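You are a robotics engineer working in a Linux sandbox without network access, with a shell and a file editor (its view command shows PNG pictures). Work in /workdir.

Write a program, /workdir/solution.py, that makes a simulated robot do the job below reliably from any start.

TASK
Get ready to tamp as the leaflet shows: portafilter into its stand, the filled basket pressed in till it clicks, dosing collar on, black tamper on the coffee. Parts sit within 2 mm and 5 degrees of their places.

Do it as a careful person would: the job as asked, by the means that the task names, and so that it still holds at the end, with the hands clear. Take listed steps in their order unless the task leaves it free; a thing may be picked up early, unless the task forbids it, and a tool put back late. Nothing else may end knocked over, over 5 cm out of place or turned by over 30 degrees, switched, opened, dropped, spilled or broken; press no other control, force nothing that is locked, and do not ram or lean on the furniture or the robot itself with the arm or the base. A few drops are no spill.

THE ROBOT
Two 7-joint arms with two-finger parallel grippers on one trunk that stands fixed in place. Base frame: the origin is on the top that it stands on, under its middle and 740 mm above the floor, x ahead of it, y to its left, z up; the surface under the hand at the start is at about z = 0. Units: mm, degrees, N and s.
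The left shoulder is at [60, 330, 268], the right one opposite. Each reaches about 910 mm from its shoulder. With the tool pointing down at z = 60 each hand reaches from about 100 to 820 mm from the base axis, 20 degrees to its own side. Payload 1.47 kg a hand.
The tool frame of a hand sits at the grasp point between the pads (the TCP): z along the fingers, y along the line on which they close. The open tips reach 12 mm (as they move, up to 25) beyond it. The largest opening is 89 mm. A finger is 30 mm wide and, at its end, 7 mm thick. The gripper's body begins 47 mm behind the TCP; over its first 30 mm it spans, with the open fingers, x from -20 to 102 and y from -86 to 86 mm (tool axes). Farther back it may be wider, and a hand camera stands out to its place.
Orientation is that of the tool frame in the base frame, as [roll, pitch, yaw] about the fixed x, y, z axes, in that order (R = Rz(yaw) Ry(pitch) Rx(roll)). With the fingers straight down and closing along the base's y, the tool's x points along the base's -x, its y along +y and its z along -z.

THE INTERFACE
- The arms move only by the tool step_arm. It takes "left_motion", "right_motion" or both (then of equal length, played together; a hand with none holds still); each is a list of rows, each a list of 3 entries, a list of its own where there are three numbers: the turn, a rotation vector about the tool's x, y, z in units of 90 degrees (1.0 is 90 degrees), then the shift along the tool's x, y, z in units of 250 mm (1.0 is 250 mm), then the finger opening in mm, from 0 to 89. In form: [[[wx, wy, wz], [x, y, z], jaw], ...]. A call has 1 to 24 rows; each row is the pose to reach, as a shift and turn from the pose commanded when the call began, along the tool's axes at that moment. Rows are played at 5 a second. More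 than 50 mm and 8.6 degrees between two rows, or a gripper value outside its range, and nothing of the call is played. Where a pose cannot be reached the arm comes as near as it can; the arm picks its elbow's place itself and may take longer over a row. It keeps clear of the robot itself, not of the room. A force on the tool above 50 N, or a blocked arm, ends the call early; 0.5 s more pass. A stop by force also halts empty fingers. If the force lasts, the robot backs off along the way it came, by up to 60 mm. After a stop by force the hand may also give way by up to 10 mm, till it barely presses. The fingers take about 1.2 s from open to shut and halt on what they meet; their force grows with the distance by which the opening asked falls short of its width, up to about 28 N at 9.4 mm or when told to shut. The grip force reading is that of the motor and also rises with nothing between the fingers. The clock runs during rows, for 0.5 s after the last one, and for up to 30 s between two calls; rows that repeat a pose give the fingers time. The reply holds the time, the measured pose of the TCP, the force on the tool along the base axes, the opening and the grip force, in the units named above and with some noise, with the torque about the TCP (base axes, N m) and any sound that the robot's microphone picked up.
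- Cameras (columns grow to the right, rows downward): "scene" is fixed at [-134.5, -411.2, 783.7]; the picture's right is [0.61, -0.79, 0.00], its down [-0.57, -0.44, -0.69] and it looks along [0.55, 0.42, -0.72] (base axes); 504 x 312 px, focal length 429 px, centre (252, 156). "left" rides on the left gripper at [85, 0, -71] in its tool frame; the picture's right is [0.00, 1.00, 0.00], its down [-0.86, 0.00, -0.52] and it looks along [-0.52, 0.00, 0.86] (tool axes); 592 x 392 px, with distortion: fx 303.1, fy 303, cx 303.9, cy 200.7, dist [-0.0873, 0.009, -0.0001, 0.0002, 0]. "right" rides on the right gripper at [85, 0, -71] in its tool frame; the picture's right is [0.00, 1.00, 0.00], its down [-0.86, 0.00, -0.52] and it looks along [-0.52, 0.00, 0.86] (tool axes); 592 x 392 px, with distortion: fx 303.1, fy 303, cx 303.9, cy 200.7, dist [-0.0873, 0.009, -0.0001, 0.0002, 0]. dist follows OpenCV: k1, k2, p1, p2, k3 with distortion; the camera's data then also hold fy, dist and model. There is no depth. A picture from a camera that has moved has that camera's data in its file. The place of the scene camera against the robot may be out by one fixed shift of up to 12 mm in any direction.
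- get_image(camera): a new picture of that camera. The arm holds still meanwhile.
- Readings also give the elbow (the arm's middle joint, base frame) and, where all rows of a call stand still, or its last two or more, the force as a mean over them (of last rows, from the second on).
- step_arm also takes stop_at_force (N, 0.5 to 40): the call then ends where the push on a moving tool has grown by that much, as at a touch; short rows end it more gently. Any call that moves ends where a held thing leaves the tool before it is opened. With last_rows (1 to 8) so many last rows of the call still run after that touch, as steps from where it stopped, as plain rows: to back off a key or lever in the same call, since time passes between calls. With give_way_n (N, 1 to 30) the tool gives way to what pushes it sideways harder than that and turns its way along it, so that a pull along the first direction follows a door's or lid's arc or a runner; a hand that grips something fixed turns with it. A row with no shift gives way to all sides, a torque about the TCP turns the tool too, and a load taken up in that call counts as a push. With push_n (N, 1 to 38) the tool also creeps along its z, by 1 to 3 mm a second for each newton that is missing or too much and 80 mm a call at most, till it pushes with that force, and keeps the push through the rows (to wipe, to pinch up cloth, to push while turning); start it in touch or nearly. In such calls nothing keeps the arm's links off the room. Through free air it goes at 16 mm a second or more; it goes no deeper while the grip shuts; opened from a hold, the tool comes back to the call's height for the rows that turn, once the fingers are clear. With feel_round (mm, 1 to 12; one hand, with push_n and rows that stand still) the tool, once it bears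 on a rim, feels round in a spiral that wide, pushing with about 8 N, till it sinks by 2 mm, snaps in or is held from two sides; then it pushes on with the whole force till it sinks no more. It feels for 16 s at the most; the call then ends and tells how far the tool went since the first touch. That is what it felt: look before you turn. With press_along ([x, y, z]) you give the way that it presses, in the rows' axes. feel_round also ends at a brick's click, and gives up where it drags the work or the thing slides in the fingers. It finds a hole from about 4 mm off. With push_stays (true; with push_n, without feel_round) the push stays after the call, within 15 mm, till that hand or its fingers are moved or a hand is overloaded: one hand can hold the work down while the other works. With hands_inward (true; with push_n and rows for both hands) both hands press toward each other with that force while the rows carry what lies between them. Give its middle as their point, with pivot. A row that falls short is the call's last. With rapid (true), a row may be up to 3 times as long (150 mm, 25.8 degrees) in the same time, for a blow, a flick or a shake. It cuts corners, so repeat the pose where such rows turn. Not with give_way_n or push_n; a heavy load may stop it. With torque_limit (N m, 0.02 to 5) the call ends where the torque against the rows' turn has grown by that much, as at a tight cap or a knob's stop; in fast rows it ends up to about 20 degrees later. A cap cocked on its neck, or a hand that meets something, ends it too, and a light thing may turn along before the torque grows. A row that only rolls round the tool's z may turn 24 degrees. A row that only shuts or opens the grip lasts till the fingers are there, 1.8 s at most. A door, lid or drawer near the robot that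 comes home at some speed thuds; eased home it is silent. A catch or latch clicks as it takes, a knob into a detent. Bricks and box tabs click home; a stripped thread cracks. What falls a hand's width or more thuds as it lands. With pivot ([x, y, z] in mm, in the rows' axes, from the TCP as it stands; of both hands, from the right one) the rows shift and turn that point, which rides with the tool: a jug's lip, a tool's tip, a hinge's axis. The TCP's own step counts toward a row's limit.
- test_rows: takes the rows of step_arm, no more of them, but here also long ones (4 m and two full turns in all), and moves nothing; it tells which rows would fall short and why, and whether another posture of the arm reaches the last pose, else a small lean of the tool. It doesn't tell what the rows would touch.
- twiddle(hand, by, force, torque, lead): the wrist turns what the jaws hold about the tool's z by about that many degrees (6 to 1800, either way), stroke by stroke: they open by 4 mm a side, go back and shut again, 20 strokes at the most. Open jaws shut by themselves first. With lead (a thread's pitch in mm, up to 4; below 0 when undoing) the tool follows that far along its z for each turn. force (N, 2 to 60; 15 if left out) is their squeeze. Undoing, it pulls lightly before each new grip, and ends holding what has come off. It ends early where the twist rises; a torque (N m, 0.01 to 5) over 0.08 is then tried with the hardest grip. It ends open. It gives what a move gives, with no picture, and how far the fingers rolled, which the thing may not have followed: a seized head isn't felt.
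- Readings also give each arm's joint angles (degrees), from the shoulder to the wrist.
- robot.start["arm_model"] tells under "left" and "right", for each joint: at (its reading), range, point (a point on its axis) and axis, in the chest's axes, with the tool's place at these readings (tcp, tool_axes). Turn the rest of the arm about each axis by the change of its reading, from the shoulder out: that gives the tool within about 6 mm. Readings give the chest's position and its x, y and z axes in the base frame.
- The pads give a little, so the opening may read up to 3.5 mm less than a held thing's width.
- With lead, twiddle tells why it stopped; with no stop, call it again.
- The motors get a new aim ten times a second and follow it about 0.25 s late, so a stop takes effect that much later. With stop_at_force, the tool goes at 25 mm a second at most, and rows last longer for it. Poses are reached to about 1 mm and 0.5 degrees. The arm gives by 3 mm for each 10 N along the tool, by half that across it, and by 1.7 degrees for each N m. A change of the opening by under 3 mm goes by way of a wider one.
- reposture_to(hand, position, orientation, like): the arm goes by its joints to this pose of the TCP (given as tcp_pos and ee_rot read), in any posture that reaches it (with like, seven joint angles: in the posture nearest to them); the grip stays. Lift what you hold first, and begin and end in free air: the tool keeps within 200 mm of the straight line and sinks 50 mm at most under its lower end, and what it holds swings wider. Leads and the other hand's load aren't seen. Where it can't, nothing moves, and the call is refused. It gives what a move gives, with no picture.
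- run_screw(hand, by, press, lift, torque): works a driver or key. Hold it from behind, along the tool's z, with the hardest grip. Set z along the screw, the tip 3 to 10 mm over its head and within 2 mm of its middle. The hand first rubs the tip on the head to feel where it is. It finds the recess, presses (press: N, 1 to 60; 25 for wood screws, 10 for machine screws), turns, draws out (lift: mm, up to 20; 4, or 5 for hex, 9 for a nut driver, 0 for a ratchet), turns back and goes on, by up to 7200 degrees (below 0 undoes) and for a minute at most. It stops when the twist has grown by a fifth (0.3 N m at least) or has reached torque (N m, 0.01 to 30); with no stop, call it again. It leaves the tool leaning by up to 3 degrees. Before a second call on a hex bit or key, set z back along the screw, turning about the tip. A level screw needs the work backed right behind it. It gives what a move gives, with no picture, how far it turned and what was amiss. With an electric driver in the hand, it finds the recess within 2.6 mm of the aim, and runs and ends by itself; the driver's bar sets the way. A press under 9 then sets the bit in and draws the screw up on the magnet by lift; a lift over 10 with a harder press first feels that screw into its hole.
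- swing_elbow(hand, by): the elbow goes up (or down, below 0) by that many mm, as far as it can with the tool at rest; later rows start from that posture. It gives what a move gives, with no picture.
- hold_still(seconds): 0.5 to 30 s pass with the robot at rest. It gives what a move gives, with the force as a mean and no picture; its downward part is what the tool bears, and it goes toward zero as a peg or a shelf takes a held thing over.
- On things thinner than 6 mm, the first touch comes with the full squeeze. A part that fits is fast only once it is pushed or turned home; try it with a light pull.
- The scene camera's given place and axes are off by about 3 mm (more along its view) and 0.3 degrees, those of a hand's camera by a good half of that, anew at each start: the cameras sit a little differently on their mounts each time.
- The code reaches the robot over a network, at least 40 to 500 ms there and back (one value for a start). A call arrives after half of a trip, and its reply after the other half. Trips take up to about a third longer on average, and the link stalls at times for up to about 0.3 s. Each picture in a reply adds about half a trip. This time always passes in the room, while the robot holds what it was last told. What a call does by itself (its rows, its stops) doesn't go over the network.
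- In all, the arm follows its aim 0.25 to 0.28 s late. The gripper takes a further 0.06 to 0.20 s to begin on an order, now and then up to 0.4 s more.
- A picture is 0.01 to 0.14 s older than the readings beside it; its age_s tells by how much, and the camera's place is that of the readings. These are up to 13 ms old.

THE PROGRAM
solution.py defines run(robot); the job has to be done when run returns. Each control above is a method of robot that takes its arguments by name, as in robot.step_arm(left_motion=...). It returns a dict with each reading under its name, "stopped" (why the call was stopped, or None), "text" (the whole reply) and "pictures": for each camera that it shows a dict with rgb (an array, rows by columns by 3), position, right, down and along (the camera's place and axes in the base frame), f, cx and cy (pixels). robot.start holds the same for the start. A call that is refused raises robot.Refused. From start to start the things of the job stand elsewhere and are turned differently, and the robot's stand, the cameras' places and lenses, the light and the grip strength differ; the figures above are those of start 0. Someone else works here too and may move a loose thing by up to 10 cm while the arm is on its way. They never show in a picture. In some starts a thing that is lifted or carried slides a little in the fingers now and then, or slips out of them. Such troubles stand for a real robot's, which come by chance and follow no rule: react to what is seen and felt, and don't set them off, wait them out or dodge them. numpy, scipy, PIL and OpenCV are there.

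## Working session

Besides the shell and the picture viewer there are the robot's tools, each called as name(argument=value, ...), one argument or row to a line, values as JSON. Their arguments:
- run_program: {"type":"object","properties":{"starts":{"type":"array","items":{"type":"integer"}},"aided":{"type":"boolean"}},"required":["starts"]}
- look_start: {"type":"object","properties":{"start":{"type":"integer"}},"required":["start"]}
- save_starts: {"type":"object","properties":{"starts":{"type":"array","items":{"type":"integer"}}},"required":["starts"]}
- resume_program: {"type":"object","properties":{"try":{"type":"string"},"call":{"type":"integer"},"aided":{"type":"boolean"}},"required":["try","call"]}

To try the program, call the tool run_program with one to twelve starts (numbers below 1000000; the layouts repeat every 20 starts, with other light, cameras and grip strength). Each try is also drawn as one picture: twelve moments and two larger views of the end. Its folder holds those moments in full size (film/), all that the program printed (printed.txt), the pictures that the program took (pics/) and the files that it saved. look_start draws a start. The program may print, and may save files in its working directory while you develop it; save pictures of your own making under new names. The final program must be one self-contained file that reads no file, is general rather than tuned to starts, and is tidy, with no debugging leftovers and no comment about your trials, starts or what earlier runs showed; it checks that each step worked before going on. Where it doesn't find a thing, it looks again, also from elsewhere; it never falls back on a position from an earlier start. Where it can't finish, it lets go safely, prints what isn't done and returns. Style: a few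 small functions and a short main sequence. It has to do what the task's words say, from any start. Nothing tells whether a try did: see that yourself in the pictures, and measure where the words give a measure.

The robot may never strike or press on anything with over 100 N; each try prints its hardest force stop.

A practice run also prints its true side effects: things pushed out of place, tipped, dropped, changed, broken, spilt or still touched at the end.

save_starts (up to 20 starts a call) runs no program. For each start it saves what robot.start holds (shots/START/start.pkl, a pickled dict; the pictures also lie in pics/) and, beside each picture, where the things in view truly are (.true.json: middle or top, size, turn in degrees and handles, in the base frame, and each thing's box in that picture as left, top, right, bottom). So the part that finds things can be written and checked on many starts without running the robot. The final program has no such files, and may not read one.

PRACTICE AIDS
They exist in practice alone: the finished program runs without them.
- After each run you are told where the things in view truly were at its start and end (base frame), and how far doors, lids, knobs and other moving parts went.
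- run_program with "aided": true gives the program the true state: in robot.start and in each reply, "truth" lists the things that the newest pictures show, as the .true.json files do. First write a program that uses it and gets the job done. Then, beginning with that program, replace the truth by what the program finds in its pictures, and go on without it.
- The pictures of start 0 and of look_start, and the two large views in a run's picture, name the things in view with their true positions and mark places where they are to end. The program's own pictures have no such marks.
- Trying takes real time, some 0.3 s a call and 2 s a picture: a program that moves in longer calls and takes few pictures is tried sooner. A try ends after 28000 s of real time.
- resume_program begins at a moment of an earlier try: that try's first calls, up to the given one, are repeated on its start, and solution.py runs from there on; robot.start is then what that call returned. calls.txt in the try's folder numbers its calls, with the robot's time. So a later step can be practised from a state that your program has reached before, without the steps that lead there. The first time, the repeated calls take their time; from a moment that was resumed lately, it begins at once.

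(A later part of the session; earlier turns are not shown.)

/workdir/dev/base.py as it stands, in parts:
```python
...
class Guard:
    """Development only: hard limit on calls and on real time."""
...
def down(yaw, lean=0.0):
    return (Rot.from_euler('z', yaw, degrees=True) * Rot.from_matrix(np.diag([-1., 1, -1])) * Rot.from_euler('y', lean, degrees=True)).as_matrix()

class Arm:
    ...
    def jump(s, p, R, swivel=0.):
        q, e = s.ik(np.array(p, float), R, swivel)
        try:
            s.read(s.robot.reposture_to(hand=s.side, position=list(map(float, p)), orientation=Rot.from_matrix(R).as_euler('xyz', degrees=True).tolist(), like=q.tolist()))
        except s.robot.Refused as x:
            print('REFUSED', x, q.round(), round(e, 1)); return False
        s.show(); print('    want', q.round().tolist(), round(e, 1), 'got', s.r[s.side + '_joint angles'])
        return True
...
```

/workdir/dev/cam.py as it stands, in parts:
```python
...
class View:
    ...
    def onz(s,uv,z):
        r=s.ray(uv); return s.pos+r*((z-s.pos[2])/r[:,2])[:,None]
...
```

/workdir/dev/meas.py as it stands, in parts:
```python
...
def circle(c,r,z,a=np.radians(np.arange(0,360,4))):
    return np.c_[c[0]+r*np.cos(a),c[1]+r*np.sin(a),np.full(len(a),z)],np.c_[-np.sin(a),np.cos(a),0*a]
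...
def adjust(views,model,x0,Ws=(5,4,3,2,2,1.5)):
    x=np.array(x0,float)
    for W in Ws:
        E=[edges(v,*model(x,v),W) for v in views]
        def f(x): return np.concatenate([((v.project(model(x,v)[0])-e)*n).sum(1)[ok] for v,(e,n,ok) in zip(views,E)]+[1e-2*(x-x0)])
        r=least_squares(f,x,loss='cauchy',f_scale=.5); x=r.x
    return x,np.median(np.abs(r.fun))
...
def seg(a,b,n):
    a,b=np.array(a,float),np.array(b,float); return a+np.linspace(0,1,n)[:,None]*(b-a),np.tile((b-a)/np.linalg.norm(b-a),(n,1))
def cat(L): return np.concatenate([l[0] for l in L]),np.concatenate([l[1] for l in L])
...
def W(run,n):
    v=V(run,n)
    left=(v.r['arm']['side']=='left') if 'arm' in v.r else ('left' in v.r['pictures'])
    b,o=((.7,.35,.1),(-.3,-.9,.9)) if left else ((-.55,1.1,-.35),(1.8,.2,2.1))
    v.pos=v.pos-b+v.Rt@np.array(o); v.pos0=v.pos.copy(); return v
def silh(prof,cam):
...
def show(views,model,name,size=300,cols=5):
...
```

View /workdir/pics/a.png

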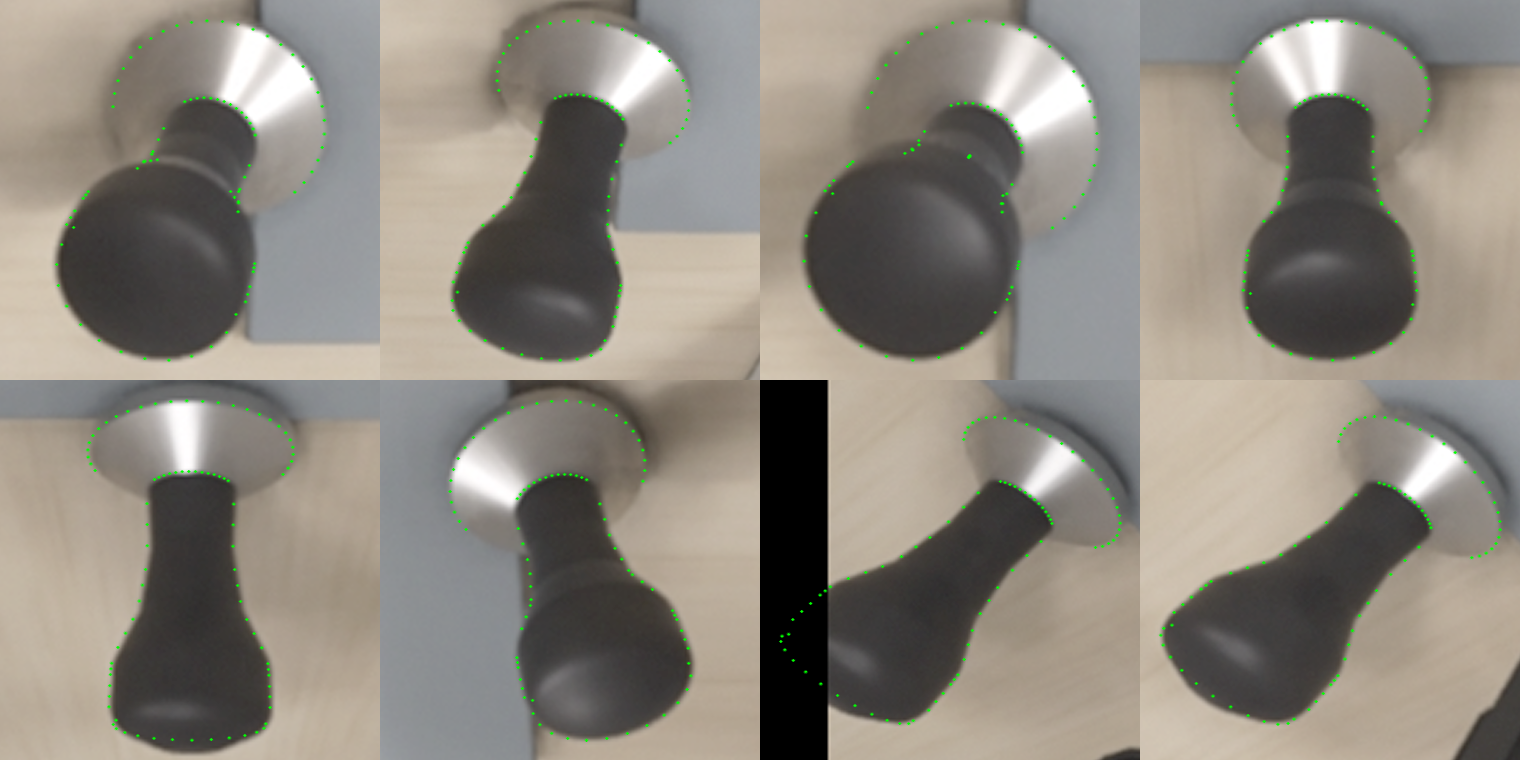

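```bash
cd /workdir; python3 - <<'E'
import sys; sys.path.insert(0,'dev')
from meas import *
np.set_printoptions(suppress=True,precision=2,linewidth=200)
A=lambda a,b,s=6:np.radians(np.arange(a,b+1,s))
vp=[W(2,f'pf{y}') for y in range(4)]+[W(3,'pf'+y) for y in 'abc']+[W(2,'stand0')][:0]
H=np.array([[0,0,-1.],[0,1,0],[1,0,0]])
def pm(x,v):
    R=Rot.from_euler('z',x[2],degrees=True).as_matrix(); o=np.array([x[0],x[1],8]); cam=(v.pos-o)@R
    ph=np.arctan2(cam[1],cam[0]); ax=np.array([0,0,x[3]]); hc=(cam-ax)@H
    P,T=silh(list(zip(x[4:9],[57,75,95,125,157])),hc); P2,T2=silh([(x[9],37),(x[9],53)],hc)
    hp=np.arctan2(hc[1],hc[0])
    P3,T3=circle([0,0],x[10],x[11],hp+A(-60,60,15))
    L=[(np.r_[P,P2,P3]@H.T+ax,np.r_[T,T2,T3]@H.T),circle([0,0],x[12],26),circle([0,0],x[13],26)]
    for s in (-1,1):
        L+=[seg([-x[14]+2,s*x[15],x[16]],[x[14]-2,s*x[15],x[16]],5),seg([x[14],s*37,x[16]],[x[14],s*41,x[16]],3),seg([-x[14],s*37,x[16]],[-x[14],s*41,x[16]],3)]
    L.append(circle([0,0],x[17],0,ph+np.pi+A(-60,60,10)))
    P,T=cat(L); return P@R.T+o,T@R.T
x,e=adjust(vp,pm,[390,288.3,9,13, 9,11,12.5,12.5,11.5, 6.5, 9,55, 34.3,31.5, 8,42,21, 31.5],(5,4,3,2,1.5,1.5)); print('pf',x,e)
show(vp[:3]+vp[-1:],lambda v:pm(x,v),'pics/a.png',480,4)
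vs=[W(3,f'cup{y}') for y in (0,90,180)]+[W(2,f'stand{i}') for i in range(4)]
def sm(x,v):
    R=Rot.from_euler('z',x[2],degrees=True).as_matrix(); o=np.array([x[0],x[1],0])
    L=[circle([0,0],x[3],x[4],A(-138,138)),circle([0,0],x[5],x[6],A(-138,138))]
    for s in (-1,1):
        L+=[seg([-140,s*x[7],x[8]],[45,s*x[7],x[8]],20),seg([x[11]-5,s*x[12],56],[x[11]+5,s*x[12],56],4),seg([x[11]-5,s*x[13],56],[x[11]+5,s*x[13],56],4)]
    L+=[seg([x[9],-45,x[8]],[x[9],45,x[8]],12),seg([x[10],-45,x[8]],[x[10],45,x[8]],12)]
    P,T=cat(L); return P@R.T+o,T@R.T
x,e=adjust(vs,sm,[399.7,.3,-11,43.8,52,36.2,49.3,55,11,-150,55,-106,21,15],(5,4,3,2,1.5,1.5)); print('stand',x,e)
show(vs[3:],lambda v:sm(x,v),'pics/b.png',480,4)
def rm(x,v):
    ph=np.arctan2(v.pos[1]-x[1],v.pos[0]-x[0])
    return cat([circle(x[:2],x[2],x[3]),circle(x[:2],x[4],x[5]),circle(x[:2],x[6],x[7],ph+A(-50,50)),circle(x[:2],x[8],x[9],ph+np.pi+A(-80,80))])
vc=[W(2,'collar0'),W(6,'ca'),W(6,'cb'),W(2,'collar1'),W(2,'stand1'),W(2,'stand0'),W(2,'stand3')]
x,e=adjust(vc,rm,[426,-137,36.4,36,33.6,36,38,9,29.5,15],(4,3,2,1.5,1.5)); print('collar',x,e)
show(vc[:4],lambda v:rm(x,v),'pics/c.png',240,4)
vb=[W(2,'basket0'),W(4,'ba'),W(4,'bb'),W(4,'bc'),W(2,'basket1'),W(2,'empty0')]
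x,e=adjust(vb,rm,[260,-238,34.4,32,29.2,32,30,10,29,24],(4,3,2,1.5,1.5)); print('basket',x,e)
show(vb[:4],lambda v:rm(x,v),'pics/d.png',240,4)
r=cv2.imread; cv2.imwrite('pics/a.png',np.vstack([r('pics/a.png'),r('pics/b.png'),np.hstack([r('pics/c.png'),r('pics/d.png')])]))
E
```

```text
pf [389.8  288.51   9.06  16.11  10.26  11.38  12.43  12.36  12.48   6.59   4.42  56.23  34.41  31.85   8.54  41.22  19.69  31.2 ] 0.5529356603924467
stand [ 399.61    0.15  -11.08   43.68   52.68   35.94   49.94   55.07   11.37 -150.45   54.67  -50.1    22.27   16.01] 0.3996527315426184
collar [ 425.84 -136.74   36.38   36.1    33.33   36.13   38.38    9.18   29.79   14.39] 0.3094116058185492
basket [ 259.66 -237.7    34.46   31.78   29.22   31.89   29.99   13.07   32.68   15.5 ] 0.3951644838499061
```

View /workdir/pics/a.png

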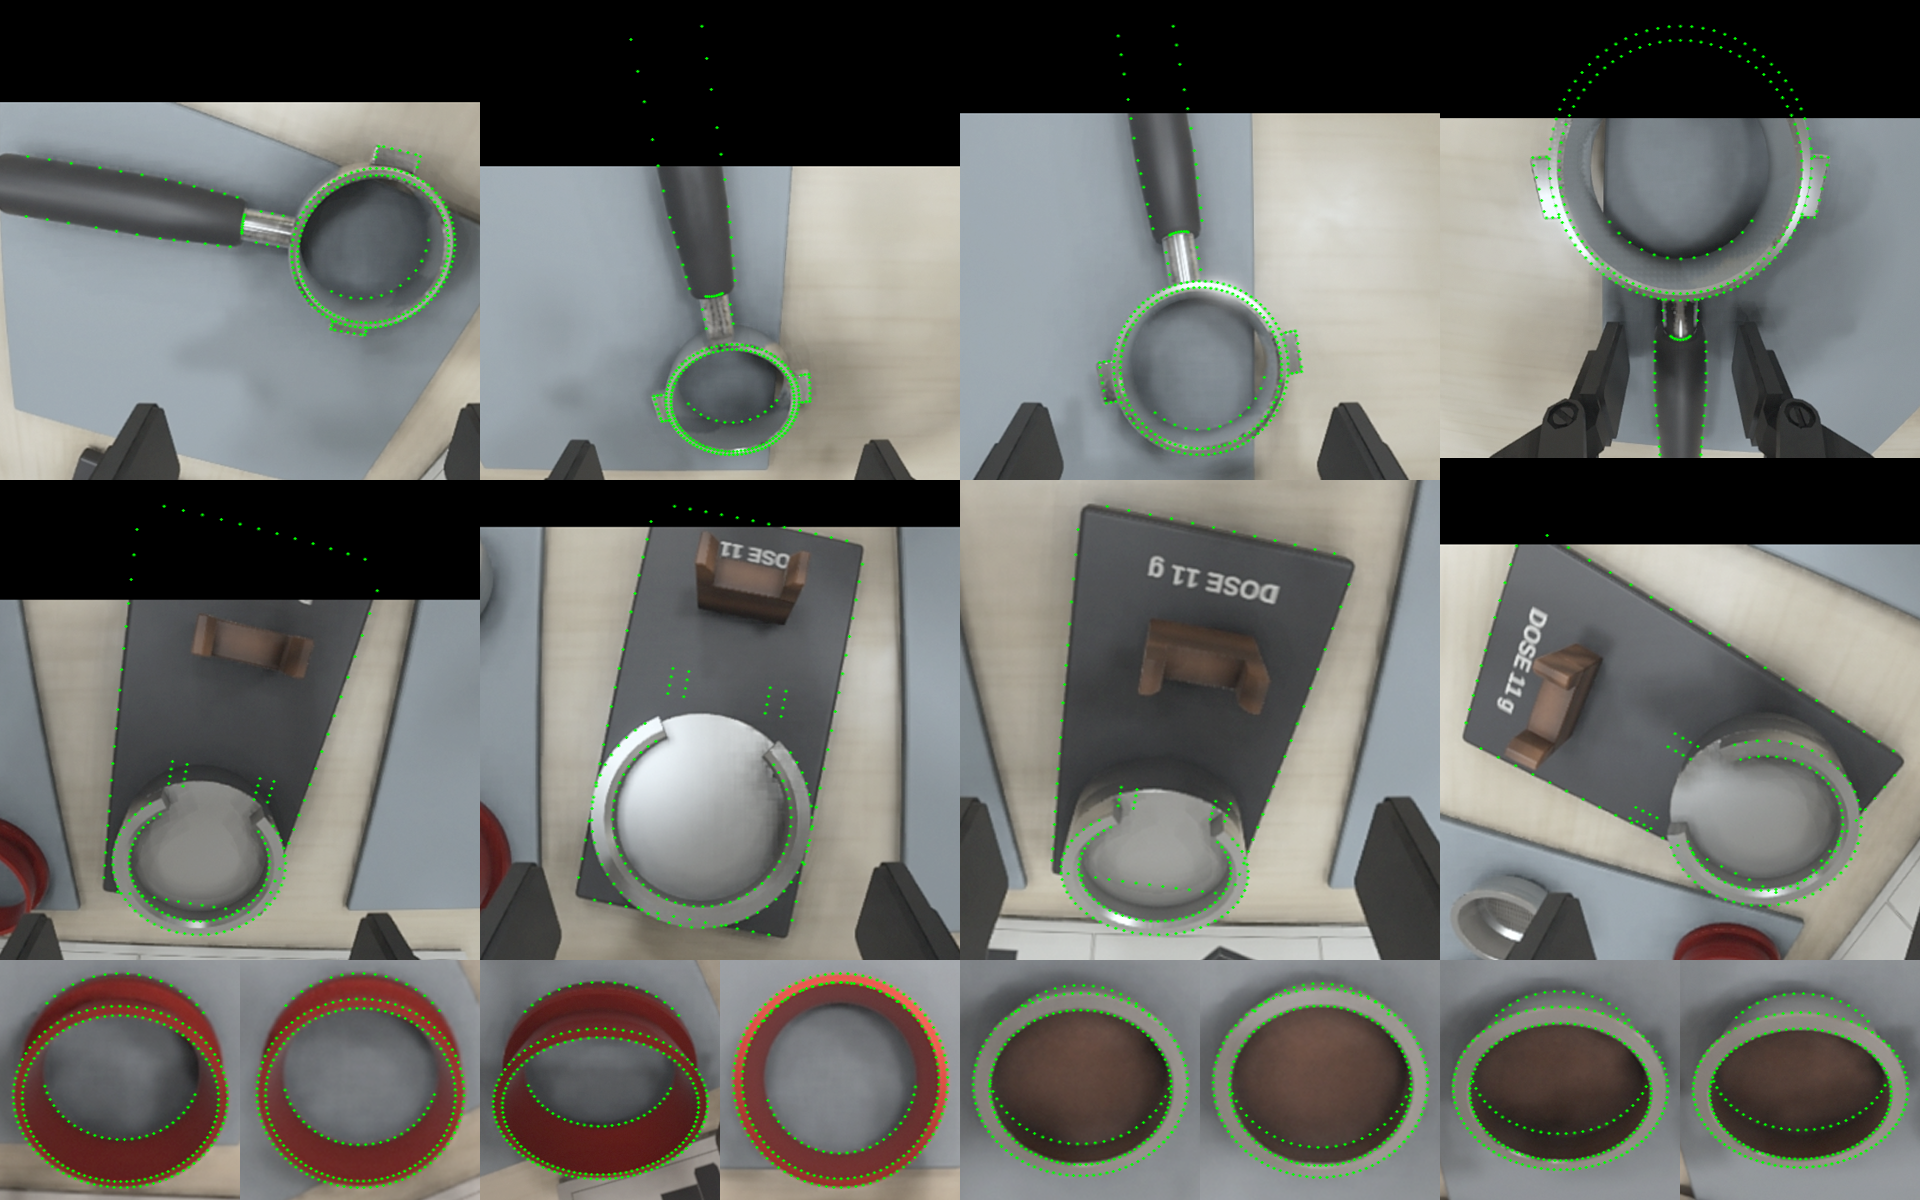

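```bash
cd /workdir; python3 - <<'E'
import sys; sys.path.insert(0,'dev')
from meas import *
s1,s2,s3,s0=W(2,'stand1'),W(2,'stand2'),W(2,'stand3'),W(2,'stand0')
px=lambda x,y,ox,oy:np.array([(x-ox+.5)/1.5-.5,(y-oy+.5)/1.5-.5])
R=Rot.from_euler('z',-11.08,degrees=True).as_matrix()
for p in [(448,18),(441,65),(588,44),(577,94),(467,24),(463,68)]: print(((s0.onz(px(*p,0,0),56)[0]-[399.6,.15,0])@R).round(1))
E
cat dev/base.py > solution.py; cat >> solution.py <<'E'

def run(robot):
    robot = Guard(robot, 30, 120)
    L, A = Arm(robot, 'left'), Arm(robot, 'right')
    out = {'start': {k: v for k, v in robot.start.items() if k != 'pictures'}}
    def shot(arm, name, p, yaw, lean):
        arm.jump(p, down(yaw, lean))
        r = robot.get_image(camera=arm.side)
        out[name] = dict(side=arm.side, pic=r['pictures'][arm.side], reply={k: v for k, v in arm.r.items() if k != 'pictures'}, truth=r['truth'])
    shot(L, 'L1', [330, 260, 370], -90, 15) 
    shot(A, 'R1', [330, -260, 370], 90, 15)
    pickle.dump(out, open('survey.pkl', 'wb'))
E
sed -i "s/shot(L, 'L1', \[330, 260, 370\], -90, 15) /shot(L, 'L1', [330, 290, 370], -90, 15)/; s/\[330, -260, 370\]/[330, -290, 370]/" solution.py
```

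```text
[-110.6  -22.2   56. ]
[-97.5 -21.8  56. ]
[-112.7   20.7   56. ]
[-98.1  21.9  56. ]
[-110.2  -16.3   56. ]
[-98. -15.  56.]
```

run_program(
  starts=[0,1,2,3,4,5,6,7,8,9,10,11],
  aided=true,
)

```text
start 0: the program ran to its end; ended at 13 s after 4 calls; force stops 0; side effects: none; picture: runs/008_start0/film.png
truly, at the start (base frame, mm): tamping stand middle [353.0, 9.0, 28.0], turned -101.0 degrees; bottomless portafilter middle [325.0, 278.0, 21.0], turned -81.0 degrees; dosing collar middle [426.0, -137.0, 22.0], turned 150.0 degrees; black tamper middle [385.0, -313.0, 49.0], turned 158.0 degrees; filled coffee basket middle [260.0, -238.0, 20.0], turned -66.0 degrees; tamping fittings board middle [340.0, -190.0, 4.0], turned -90.0 degrees; empty filter basket middle [280.0, -138.0, 20.0], turned -90.0 degrees; tamping leaflet middle [598.0, 1.0, 133.0], turned -92.0 degrees; tamping parts board middle [340.0, 210.0, 4.0], turned -90.0 degrees
truly, at the end (base frame, mm): tamping stand middle [353.0, 9.0, 28.0], turned -101.0 degrees; bottomless portafilter middle [325.0, 278.0, 21.0], turned -81.0 degrees; dosing collar middle [426.0, -137.0, 22.0], turned 150.0 degrees; black tamper middle [385.0, -313.0, 49.0], turned 158.0 degrees; filled coffee basket middle [260.0, -238.0, 20.0], turned -66.0 degrees; tamping parts board middle [340.0, 210.0, 4.0], turned -90.0 degrees; tamping fittings board middle [340.0, -190.0, 4.0], turned -90.0 degrees; empty filter basket middle [280.0, -138.0, 20.0], turned -90.0 degrees
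l 6.0 [330.1, 289.4, 370.4] [-180.0, -14.7, 89.8] F [-0.2, -0.4, -1.1] T [0.0, 0.0] w 88.8  
    want [21.0, -36.0, 0.0, 126.0, -14.0, 96.0, 111.0] 0.0 got [18.7, -35.9, 1.7, 125.6, -12.9, 95.2, 109.2]
r 12.3 [329.9, -289.8, 369.9] [-179.8, -15.0, -89.9] F [0.6, -0.9, 0.2] T [0.0, 0.02] w 88.8  
    want [21.0, -36.0, 0.0, 126.0, -14.0, 96.0, 111.0] 0.0 got [17.6, -36.0, 2.6, 125.8, -12.8, 94.9, 108.9]

start 1: the program ran to its end; ended at 8 s after 4 calls; force stops 0; side effects: none; picture: runs/008_start1/film.png
truly, at the start (base frame, mm): tamping stand middle [315.0, -39.0, 28.0], turned -89.0 degrees; bottomless portafilter middle [206.0, 101.0, 19.0], turned 76.0 degrees; dosing collar middle [398.0, -175.0, 22.0], turned -82.0 degrees; black tamper middle [411.0, -311.0, 52.0], turned 21.0 degrees; filled coffee basket middle [291.0, -364.0, 17.0], turned 129.0 degrees; tamping leaflet middle [612.0, -130.0, 133.0], turned -88.0 degrees; empty filter basket middle [284.0, -188.0, 20.0], turned -82.0 degrees; tamping parts board middle [340.0, 157.0, 4.0], turned -98.0 degrees; tamping fittings board middle [350.0, -232.0, 4.0], turned -82.0 degrees
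truly, at the end (base frame, mm): tamping stand middle [315.0, -39.0, 28.0], turned -89.0 degrees; bottomless portafilter middle [206.0, 101.0, 19.0], turned 76.0 degrees; dosing collar middle [398.0, -175.0, 22.0], turned -82.0 degrees; black tamper middle [411.0, -311.0, 52.0], turned 21.0 degrees; filled coffee basket middle [291.0, -364.0, 17.0], turned 129.0 degrees; tamping fittings board middle [350.0, -232.0, 4.0], turned -82.0 degrees; empty filter basket middle [284.0, -188.0, 20.0], turned -82.0 degrees; tamping parts board middle [340.0, 157.0, 4.0], turned -98.0 degrees; tamping leaflet middle [612.0, -130.0, 133.0], turned -88.0 degrees; green t-shirt middle [252.0, 583.0, 44.0], its own corners (two of the hem, then the upper outer ends) [[244.0, 677.0, 4.0], [271.0, 573.0, 2.0], [123.0, 664.0, 12.0], [312.0, 652.0, 1.0]], the middle of its top edge [220.0, 473.0, 4.0], 12% lying open
l 5.5 [329.7, 289.7, 369.8] [-179.8, -15.0, 89.9] F [-0.4, 0.1, 1.3] T [-0.03, -0.02] w 89.1  
    want [21.0, -36.0, 0.0, 126.0, -14.0, 96.0, 111.0] 0.0 got [18.6, -35.7, 1.9, 125.6, -13.0, 95.3, 109.4]
r 8.1 [329.7, -289.7, 370.0] [-180.0, -14.9, -89.7] F [-0.2, -0.3, -0.4] T [-0.01, -0.04] w 88.8  
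    want [21.0, -36.0, 0.0, 126.0, -14.0, 96.0, 111.0] 0.0 got [18.9, -35.9, 1.7, 125.7, -13.1, 95.3, 109.3]

start 2: the program ran to its end; ended at 12 s after 4 calls; force stops 0; side effects: none; picture: runs/008_start2/film.png
truly, at the start (base frame, mm): tamping stand middle [302.0, 57.0, 28.0], turned -77.0 degrees; bottomless portafilter middle [310.0, 247.0, 21.0], turned 105.0 degrees; dosing collar middle [331.0, -114.0, 22.0], turned 3.0 degrees; black tamper middle [283.0, -280.0, 44.0], turned -132.0 degrees; filled coffee basket middle [173.0, -214.0, 20.0], turned 99.0 degrees; tamping leaflet middle [550.0, 51.0, 133.0], turned -90.0 degrees; tamping fittings board middle [290.0, -140.0, 4.0], turned -90.0 degrees; tamping parts board middle [294.0, 273.0, 4.0], turned -84.0 degrees; empty filter basket middle [230.0, -88.0, 20.0], turned -90.0 degrees
truly, at the end (base frame, mm): tamping stand middle [302.0, 57.0, 28.0], turned -77.0 degrees; bottomless portafilter middle [310.0, 247.0, 21.0], turned 105.0 degrees; dosing collar middle [331.0, -114.0, 22.0], turned 3.0 degrees; black tamper middle [283.0, -280.0, 44.0], turned -132.0 degrees; filled coffee basket middle [173.0, -214.0, 20.0], turned 99.0 degrees; tamping parts board middle [294.0, 273.0, 4.0], turned -84.0 degrees; tamping fittings board middle [290.0, -140.0, 4.0], turned -90.0 degrees; empty filter basket middle [230.0, -88.0, 20.0], turned -90.0 degrees; tamping leaflet middle [550.0, 51.0, 133.0], turned -90.0 degrees
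l 5.7 [329.9, 289.7, 370.3] [180.0, -15.2, 90.2] F [0.3, 0.5, -0.1] T [-0.01, -0.01] w 89.1  
    want [21.0, -36.0, 0.0, 126.0, -14.0, 96.0, 111.0] 0.0 got [18.5, -35.7, 2.0, 125.5, -13.1, 95.4, 109.7]
r 11.9 [330.6, -290.5, 370.0] [-179.9, -14.8, -90.1] F [0.0, 0.4, 0.8] T [0.01, 0.0] w 89.1  
    want [21.0, -36.0, 0.0, 126.0, -14.0, 96.0, 111.0] 0.0 got [17.4, -35.9, 2.5, 125.7, -12.6, 95.0, 108.9]

start 3: the program ran to its end; ended at 12 s after 4 calls; force stops 0; side effects: none; picture: runs/008_start3/film.png
truly, at the start (base frame, mm): tamping stand middle [277.0, -30.0, 28.0], turned -88.0 degrees; bottomless portafilter middle [292.0, 274.0, 19.0], turned 23.0 degrees; dosing collar middle [181.0, -351.0, 20.0], turned -158.0 degrees; black tamper middle [394.0, -336.0, 52.0], turned -105.0 degrees; filled coffee basket middle [293.0, -310.0, 20.0], turned -21.0 degrees; tamping leaflet middle [545.0, -36.0, 133.0], turned -90.0 degrees; tamping parts board middle [285.0, 159.0, 4.0], turned -95.0 degrees; tamping fittings board middle [290.0, -257.0, 4.0], turned -92.0 degrees; empty filter basket middle [232.0, -203.0, 20.0], turned -92.0 degrees
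truly, at the end (base frame, mm): tamping stand middle [277.0, -30.0, 28.0], turned -88.0 degrees; bottomless portafilter middle [292.0, 274.0, 19.0], turned 23.0 degrees; dosing collar middle [181.0, -351.0, 20.0], turned -158.0 degrees; black tamper middle [394.0, -336.0, 52.0], turned -105.0 degrees; filled coffee basket middle [293.0, -310.0, 20.0], turned -21.0 degrees; tamping fittings board middle [290.0, -257.0, 4.0], turned -92.0 degrees; empty filter basket middle [232.0, -203.0, 20.0], turned -92.0 degrees; tamping parts board middle [285.0, 159.0, 4.0], turned -95.0 degrees; tamping leaflet middle [545.0, -36.0, 133.0], turned -90.0 degrees
l 5.6 [329.7, 290.0, 369.7] [179.9, -15.1, 89.8] F [1.0, 0.2, 0.4] T [0.0, 0.04] w 88.8  
    want [21.0, -36.0, 0.0, 126.0, -14.0, 96.0, 111.0] 0.0 got [18.9, -35.9, 1.8, 125.7, -13.2, 95.2, 109.4]
r 12.0 [330.1, -290.0, 370.2] [179.9, -14.9, -90.2] F [0.3, 0.0, 1.3] T [-0.04, 0.03] w 88.8  
    want [21.0, -36.0, 0.0, 126.0, -14.0, 96.0, 111.0] 0.0 got [19.0, -35.7, 1.5, 125.5, -13.2, 95.4, 109.8]

start 4: the program ran to its end; ended at 11 s after 4 calls; force stops 0; side effects: none; picture: runs/008_start4/film.png
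truly, at the start (base frame, mm): tamping stand middle [265.0, 8.0, 28.0], turned -97.0 degrees; bottomless portafilter middle [229.0, 282.0, 21.0], turned -38.0 degrees; dosing collar middle [391.0, -150.0, 22.0], turned 104.0 degrees; black tamper middle [292.0, -313.0, 49.0], turned 47.0 degrees; filled coffee basket middle [183.0, -315.0, 17.0], turned -139.0 degrees; tamping leaflet middle [569.0, -50.0, 133.0], turned -91.0 degrees; tamping parts board middle [309.0, 216.0, 4.0], turned -90.0 degrees; tamping fittings board middle [290.0, -190.0, 4.0], turned -90.0 degrees; empty filter basket middle [230.0, -138.0, 20.0], turned -90.0 degrees
truly, at the end (base frame, mm): tamping stand middle [265.0, 8.0, 28.0], turned -97.0 degrees; bottomless portafilter middle [229.0, 282.0, 21.0], turned -38.0 degrees; dosing collar middle [391.0, -150.0, 22.0], turned 104.0 degrees; black tamper middle [292.0, -313.0, 49.0], turned 47.0 degrees; filled coffee basket middle [183.0, -315.0, 17.0], turned -139.0 degrees; tamping parts board middle [309.0, 216.0, 4.0], turned -90.0 degrees; tamping fittings board middle [290.0, -190.0, 4.0], turned -90.0 degrees; empty filter basket middle [230.0, -138.0, 20.0], turned -90.0 degrees; tamping leaflet middle [569.0, -50.0, 133.0], turned -91.0 degrees
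l 5.6 [330.0, 290.3, 369.9] [179.8, -14.9, 90.1] F [0.2, 0.7, -0.2] T [-0.01, 0.01] w 88.8  
    want [21.0, -36.0, 0.0, 126.0, -14.0, 96.0, 111.0] 0.0 got [18.3, -36.1, 1.9, 125.8, -13.0, 95.0, 109.3]
r 11.4 [329.8, -290.2, 370.3] [179.8, -15.0, -89.9] F [-0.3, 0.2, -1.0] T [0.01, 0.0] w 88.8  
    want [21.0, -36.0, 0.0, 126.0, -14.0, 96.0, 111.0] 0.0 got [17.5, -35.7, 2.5, 125.5, -12.6, 95.3, 108.8]

start 5: the program ran to its end; ended at 12 s after 4 calls; force stops 0; side effects: none; picture: runs/008_start5/film.png
truly, at the start (base frame, mm): tamping stand middle [323.0, 3.0, 28.0], turned -87.0 degrees; bottomless portafilter middle [302.0, 178.0, 21.0], turned 55.0 degrees; dosing collar middle [186.0, -155.0, 19.0], turned -3.0 degrees; black tamper middle [399.0, -352.0, 44.0], turned -98.0 degrees; filled coffee basket middle [203.0, -273.0, 18.0], turned -102.0 degrees; tamping leaflet middle [595.0, 10.0, 133.0], turned -92.0 degrees; tamping fittings board middle [340.0, -190.0, 4.0], turned -90.0 degrees; tamping parts board middle [335.0, 208.0, 4.0], turned -90.0 degrees; empty filter basket middle [280.0, -138.0, 20.0], turned -90.0 degrees
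truly, at the end (base frame, mm): tamping stand middle [323.0, 3.0, 28.0], turned -87.0 degrees; bottomless portafilter middle [302.0, 178.0, 21.0], turned 55.0 degrees; dosing collar middle [186.0, -155.0, 19.0], turned -3.0 degrees; black tamper middle [399.0, -352.0, 44.0], turned -98.0 degrees; filled coffee basket middle [203.0, -273.0, 18.0], turned -102.0 degrees; tamping parts board middle [335.0, 208.0, 4.0], turned -90.0 degrees; tamping fittings board middle [340.0, -190.0, 4.0], turned -90.0 degrees; empty filter basket middle [280.0, -138.0, 20.0], turned -90.0 degrees
l 5.7 [330.2, 290.4, 369.6] [-179.9, -14.9, 90.0] F [0.4, -1.0, 0.9] T [0.02, -0.01] w 88.9  
    want [21.0, -36.0, 0.0, 126.0, -14.0, 96.0, 111.0] 0.0 got [18.5, -35.8, 1.8, 125.6, -13.0, 95.2, 109.4]
r 11.5 [330.2, -289.7, 369.7] [-179.9, -14.9, -90.2] F [-0.3, 0.4, -0.1] T [-0.02, 0.03] w 88.8  
    want [21.0, -36.0, 0.0, 126.0, -14.0, 96.0, 111.0] 0.0 got [17.9, -35.8, 2.3, 125.6, -12.7, 95.1, 109.3]

start 6: the program ran to its end; ended at 14 s after 4 calls; force stops 0; side effects: none; picture: runs/008_start6/film.png
truly, at the start (base frame, mm): tamping stand middle [336.0, 113.0, 28.0], turned -88.0 degrees; bottomless portafilter middle [273.0, 329.0, 21.0], turned -37.0 degrees; dosing collar middle [343.0, -173.0, 22.0], turned -114.0 degrees; black tamper middle [491.0, -176.0, 48.0], turned -50.0 degrees; filled coffee basket middle [225.0, -152.0, 20.0], turned 126.0 degrees; tamping leaflet middle [614.0, 95.0, 133.0], turned -88.0 degrees; tamping parts board middle [340.0, 310.0, 4.0], turned -90.0 degrees; tamping fittings board middle [341.0, -90.0, 4.0], turned -89.0 degrees; empty filter basket middle [280.0, -39.0, 20.0], turned -89.0 degrees
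truly, at the end (base frame, mm): tamping stand middle [336.0, 113.0, 28.0], turned -88.0 degrees; bottomless portafilter middle [273.0, 329.0, 21.0], turned -37.0 degrees; dosing collar middle [343.0, -173.0, 22.0], turned -114.0 degrees; black tamper middle [491.0, -176.0, 48.0], turned -50.0 degrees; filled coffee basket middle [225.0, -152.0, 20.0], turned 126.0 degrees; tamping parts board middle [340.0, 310.0, 4.0], turned -90.0 degrees; tamping fittings board middle [341.0, -90.0, 4.0], turned -89.0 degrees; empty filter basket middle [280.0, -39.0, 20.0], turned -89.0 degrees; tamping leaflet middle [614.0, 95.0, 133.0], turned -88.0 degrees
l 6.1 [330.1, 289.9, 369.7] [179.8, -15.0, 89.8] F [0.5, -0.6, 0.3] T [0.03, 0.01] w 88.6  
    want [21.0, -36.0, 0.0, 126.0, -14.0, 96.0, 111.0] 0.0 got [18.9, -35.9, 1.7, 125.8, -13.2, 95.1, 109.4]
r 12.8 [330.5, -289.9, 369.9] [179.8, -15.1, -90.1] F [0.4, 0.1, -0.5] T [0.03, -0.03] w 88.8  
    want [21.0, -36.0, 0.0, 126.0, -14.0, 96.0, 111.0] 0.0 got [18.8, -35.5, 1.7, 125.4, -13.2, 95.5, 109.6]

start 7: the program ran to its end; ended at 9 s after 4 calls; force stops 0; side effects: none; picture: runs/008_start7/film.png
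truly, at the start (base frame, mm): tamping stand middle [301.0, 6.0, 28.0], turned 103.0 degrees; bottomless portafilter middle [240.0, 248.0, 21.0], turned 26.0 degrees; dosing collar middle [430.0, -167.0, 22.0], turned 41.0 degrees; black tamper middle [341.0, -304.0, 52.0], turned -163.0 degrees; filled coffee basket middle [218.0, -299.0, 20.0], turned 178.0 degrees; tamping leaflet middle [608.0, -17.0, 133.0], turned -93.0 degrees; tamping parts board middle [332.0, 227.0, 4.0], turned -83.0 degrees; empty filter basket middle [295.0, -152.0, 20.0], turned -95.0 degrees; tamping fittings board middle [350.0, -209.0, 4.0], turned -95.0 degrees
truly, at the end (base frame, mm): tamping stand middle [301.0, 6.0, 28.0], turned 103.0 degrees; bottomless portafilter middle [240.0, 248.0, 21.0], turned 26.0 degrees; dosing collar middle [430.0, -167.0, 22.0], turned 41.0 degrees; black tamper middle [341.0, -304.0, 52.0], turned -163.0 degrees; filled coffee basket middle [218.0, -299.0, 20.0], turned 178.0 degrees; tamping parts board middle [332.0, 227.0, 4.0], turned -83.0 degrees; tamping fittings board middle [350.0, -209.0, 4.0], turned -95.0 degrees; empty filter basket middle [295.0, -152.0, 20.0], turned -95.0 degrees
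l 5.8 [330.3, 290.2, 370.0] [-179.9, -14.7, 90.0] F [0.4, -0.4, 0.3] T [0.01, 0.03] w 88.9  
    want [21.0, -36.0, 0.0, 126.0, -14.0, 96.0, 111.0] 0.0 got [18.6, -35.7, 1.6, 125.5, -12.9, 95.2, 109.3]
r 8.6 [330.0, -290.0, 369.9] [180.0, -15.1, -90.1] F [-0.4, -0.5, 0.2] T [-0.03, 0.0] w 88.7  
    want [21.0, -36.0, 0.0, 126.0, -14.0, 96.0, 111.0] 0.0 got [18.6, -35.8, 1.9, 125.6, -13.1, 95.3, 109.5]

start 8: the program ran to its end; ended at 12 s after 4 calls; force stops 0; side effects: none; picture: runs/008_start8/film.png
truly, at the start (base frame, mm): tamping stand middle [275.0, 36.0, 28.0], turned 89.0 degrees; bottomless portafilter middle [374.0, 231.0, 21.0], turned 159.0 degrees; dosing collar middle [341.0, -105.0, 22.0], turned -92.0 degrees; black tamper middle [404.0, -238.0, 52.0], turned 147.0 degrees; filled coffee basket middle [166.0, -199.0, 20.0], turned 159.0 degrees; tamping leaflet middle [565.0, 100.0, 133.0], turned -90.0 degrees; tamping parts board middle [291.0, 275.0, 4.0], turned -96.0 degrees; tamping fittings board middle [284.0, -152.0, 4.0], turned -92.0 degrees; empty filter basket middle [226.0, -98.0, 20.0], turned -92.0 degrees
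truly, at the end (base frame, mm): tamping stand middle [275.0, 36.0, 28.0], turned 89.0 degrees; bottomless portafilter middle [374.0, 231.0, 21.0], turned 159.0 degrees; dosing collar middle [341.0, -105.0, 22.0], turned -92.0 degrees; black tamper middle [404.0, -238.0, 52.0], turned 147.0 degrees; filled coffee basket middle [166.0, -199.0, 20.0], turned 159.0 degrees; tamping parts board middle [291.0, 275.0, 4.0], turned -96.0 degrees; tamping fittings board middle [284.0, -152.0, 4.0], turned -92.0 degrees; tamping leaflet middle [565.0, 100.0, 133.0], turned -90.0 degrees; empty filter basket middle [226.0, -98.0, 20.0], turned -92.0 degrees
l 5.9 [330.2, 290.0, 369.9] [-180.0, -14.8, 90.0] F [0.2, -0.3, 0.5] T [0.0, 0.0] w 88.9  
    want [21.0, -36.0, 0.0, 126.0, -14.0, 96.0, 111.0] 0.0 got [18.6, -35.8, 1.7, 125.6, -13.0, 95.2, 109.4]
r 11.6 [329.8, -289.5, 370.0] [-179.9, -15.1, -89.8] F [0.3, -0.6, 0.6] T [0.0, 0.0] w 88.5  
    want [21.0, -36.0, 0.0, 126.0, -14.0, 96.0, 111.0] 0.0 got [17.6, -35.9, 2.6, 125.8, -12.8, 95.0, 108.9]

start 9: the program ran to its end; ended at 11 s after 4 calls; force stops 0; side effects: none; picture: runs/008_start9/film.png
truly, at the start (base frame, mm): tamping stand middle [273.0, 19.0, 28.0], turned -83.0 degrees; bottomless portafilter middle [345.0, 151.0, 21.0], turned -85.0 degrees; dosing collar middle [366.0, -132.0, 22.0], turned 12.0 degrees; black tamper middle [409.0, -275.0, 52.0], turned -48.0 degrees; filled coffee basket middle [192.0, -291.0, 20.0], turned 170.0 degrees; tamping leaflet middle [570.0, 65.0, 133.0], turned -90.0 degrees; tamping parts board middle [290.0, 210.0, 4.0], turned -90.0 degrees; empty filter basket middle [230.0, -139.0, 20.0], turned -91.0 degrees; tamping fittings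 board middle [289.0, -193.0, 4.0], turned -91.0 degrees
truly, at the end (base frame, mm): tamping stand middle [273.0, 19.0, 28.0], turned -83.0 degrees; bottomless portafilter middle [345.0, 151.0, 21.0], turned -85.0 degrees; dosing collar middle [366.0, -132.0, 22.0], turned 12.0 degrees; black tamper middle [409.0, -275.0, 52.0], turned -48.0 degrees; filled coffee basket middle [192.0, -291.0, 20.0], turned 170.0 degrees; tamping parts board middle [290.0, 210.0, 4.0], turned -90.0 degrees; tamping fittings board middle [289.0, -193.0, 4.0], turned -91.0 degrees; empty filter basket middle [230.0, -139.0, 20.0], turned -91.0 degrees; tamping leaflet middle [570.0, 65.0, 133.0], turned -90.0 degrees
l 5.6 [330.2, 289.5, 369.8] [180.0, -15.0, 90.1] F [-0.4, -0.1, 0.2] T [0.01, -0.03] w 88.7  
    want [21.0, -36.0, 0.0, 126.0, -14.0, 96.0, 111.0] 0.0 got [18.6, -35.7, 1.9, 125.6, -13.0, 95.3, 109.5]
r 11.4 [330.3, -289.9, 369.7] [-180.0, -15.2, -89.8] F [0.1, 0.6, -0.1] T [0.01, 0.04] w 88.8  
    want [21.0, -36.0, 0.0, 126.0, -14.0, 96.0, 111.0] 0.0 got [17.8, -35.7, 2.4, 125.7, -12.9, 95.1, 109.0]

start 10: the program ran to its end; ended at 8 s after 4 calls; force stops 0; side effects: none; picture: runs/008_start10/film.png
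truly, at the start (base frame, mm): tamping stand middle [343.0, -83.0, 28.0], turned -95.0 degrees; bottomless portafilter middle [382.0, 136.0, 21.0], turned 131.0 degrees; dosing collar middle [422.0, -209.0, 22.0], turned -77.0 degrees; black tamper middle [396.0, -448.0, 44.0], turned 102.0 degrees; filled coffee basket middle [236.0, -406.0, 19.0], turned -117.0 degrees; tamping leaflet middle [607.0, -50.0, 133.0], turned -90.0 degrees; tamping fittings board middle [341.0, -293.0, 4.0], turned -88.0 degrees; empty filter basket middle [279.0, -243.0, 20.0], turned -88.0 degrees; tamping parts board middle [331.0, 121.0, 4.0], turned -97.0 degrees
truly, at the end (base frame, mm): tamping stand middle [343.0, -83.0, 28.0], turned -95.0 degrees; bottomless portafilter middle [382.0, 136.0, 21.0], turned 131.0 degrees; dosing collar middle [422.0, -209.0, 22.0], turned -77.0 degrees; black tamper middle [396.0, -448.0, 44.0], turned 102.0 degrees; filled coffee basket middle [236.0, -406.0, 19.0], turned -117.0 degrees; empty filter basket middle [279.0, -243.0, 20.0], turned -88.0 degrees; tamping fittings board middle [341.0, -293.0, 4.0], turned -88.0 degrees; tamping parts board middle [331.0, 121.0, 4.0], turned -97.0 degrees; green t-shirt middle [253.0, 533.0, 44.0], its own corners (two of the hem, then the upper outer ends) [[244.0, 627.0, 4.0], [272.0, 523.0, 2.0], [124.0, 614.0, 12.0], [312.0, 602.0, 1.0]], the middle of its top edge [220.0, 423.0, 4.0], 12% lying open
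l 5.6 [329.8, 289.8, 369.6] [-179.9, -15.1, 89.9] F [-0.1, -0.4, 0.4] T [0.0, 0.0] w 88.9  
    want [21.0, -36.0, 0.0, 126.0, -14.0, 96.0, 111.0] 0.0 got [18.3, -35.7, 2.1, 125.6, -13.0, 95.3, 109.3]
r 8.1 [329.6, -290.0, 369.9] [-179.9, -15.1, -89.8] F [-0.1, -0.2, -0.1] T [-0.02, 0.0] w 88.9  
    want [21.0, -36.0, 0.0, 126.0, -14.0, 96.0, 111.0] 0.0 got [18.9, -36.0, 1.8, 125.7, -13.2, 95.2, 109.4]

start 11: the program ran to its end; ended at 10 s after 4 calls; force stops 0; side effects: none; picture: runs/008_start11/film.png
truly, at the start (base frame, mm): tamping stand middle [329.0, 10.0, 28.0], turned -90.0 degrees; bottomless portafilter middle [257.0, 191.0, 21.0], turned -146.0 degrees; dosing collar middle [226.0, -242.0, 22.0], turned 163.0 degrees; black tamper middle [465.0, -316.0, 48.0], turned -171.0 degrees; filled coffee basket middle [372.0, -352.0, 12.0], turned 19.0 degrees; tamping leaflet middle [611.0, 24.0, 133.0], turned -92.0 degrees; tamping parts board middle [331.0, 201.0, 4.0], turned -90.0 degrees; empty filter basket middle [280.0, -138.0, 20.0], turned -90.0 degrees; tamping fittings board middle [340.0, -190.0, 4.0], turned -90.0 degrees
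truly, at the end (base frame, mm): tamping stand middle [329.0, 10.0, 28.0], turned -90.0 degrees; bottomless portafilter middle [257.0, 191.0, 21.0], turned -146.0 degrees; dosing collar middle [226.0, -242.0, 22.0], turned 163.0 degrees; black tamper middle [465.0, -316.0, 48.0], turned -171.0 degrees; filled coffee basket middle [372.0, -352.0, 12.0], turned 19.0 degrees; tamping parts board middle [331.0, 201.0, 4.0], turned -90.0 degrees; tamping fittings board middle [340.0, -190.0, 4.0], turned -90.0 degrees; empty filter basket middle [280.0, -138.0, 20.0], turned -90.0 degrees
l 5.8 [329.5, 290.2, 369.8] [180.0, -15.1, 90.0] F [-0.8, 0.1, 0.3] T [0.02, 0.02] w 89.2  
    want [21.0, -36.0, 0.0, 126.0, -14.0, 96.0, 111.0] 0.0 got [18.5, -35.8, 2.0, 125.7, -13.1, 95.3, 109.4]
r 9.6 [329.9, -290.1, 370.3] [-180.0, -15.1, -89.6] F [-0.6, 0.7, -0.2] T [0.01, -0.01] w 89.1  
    want [21.0, -36.0, 0.0, 126.0, -14.0, 96.0, 111.0] 0.0 got [18.7, -35.9, 1.8, 125.6, -13.2, 95.2, 109.2]
```

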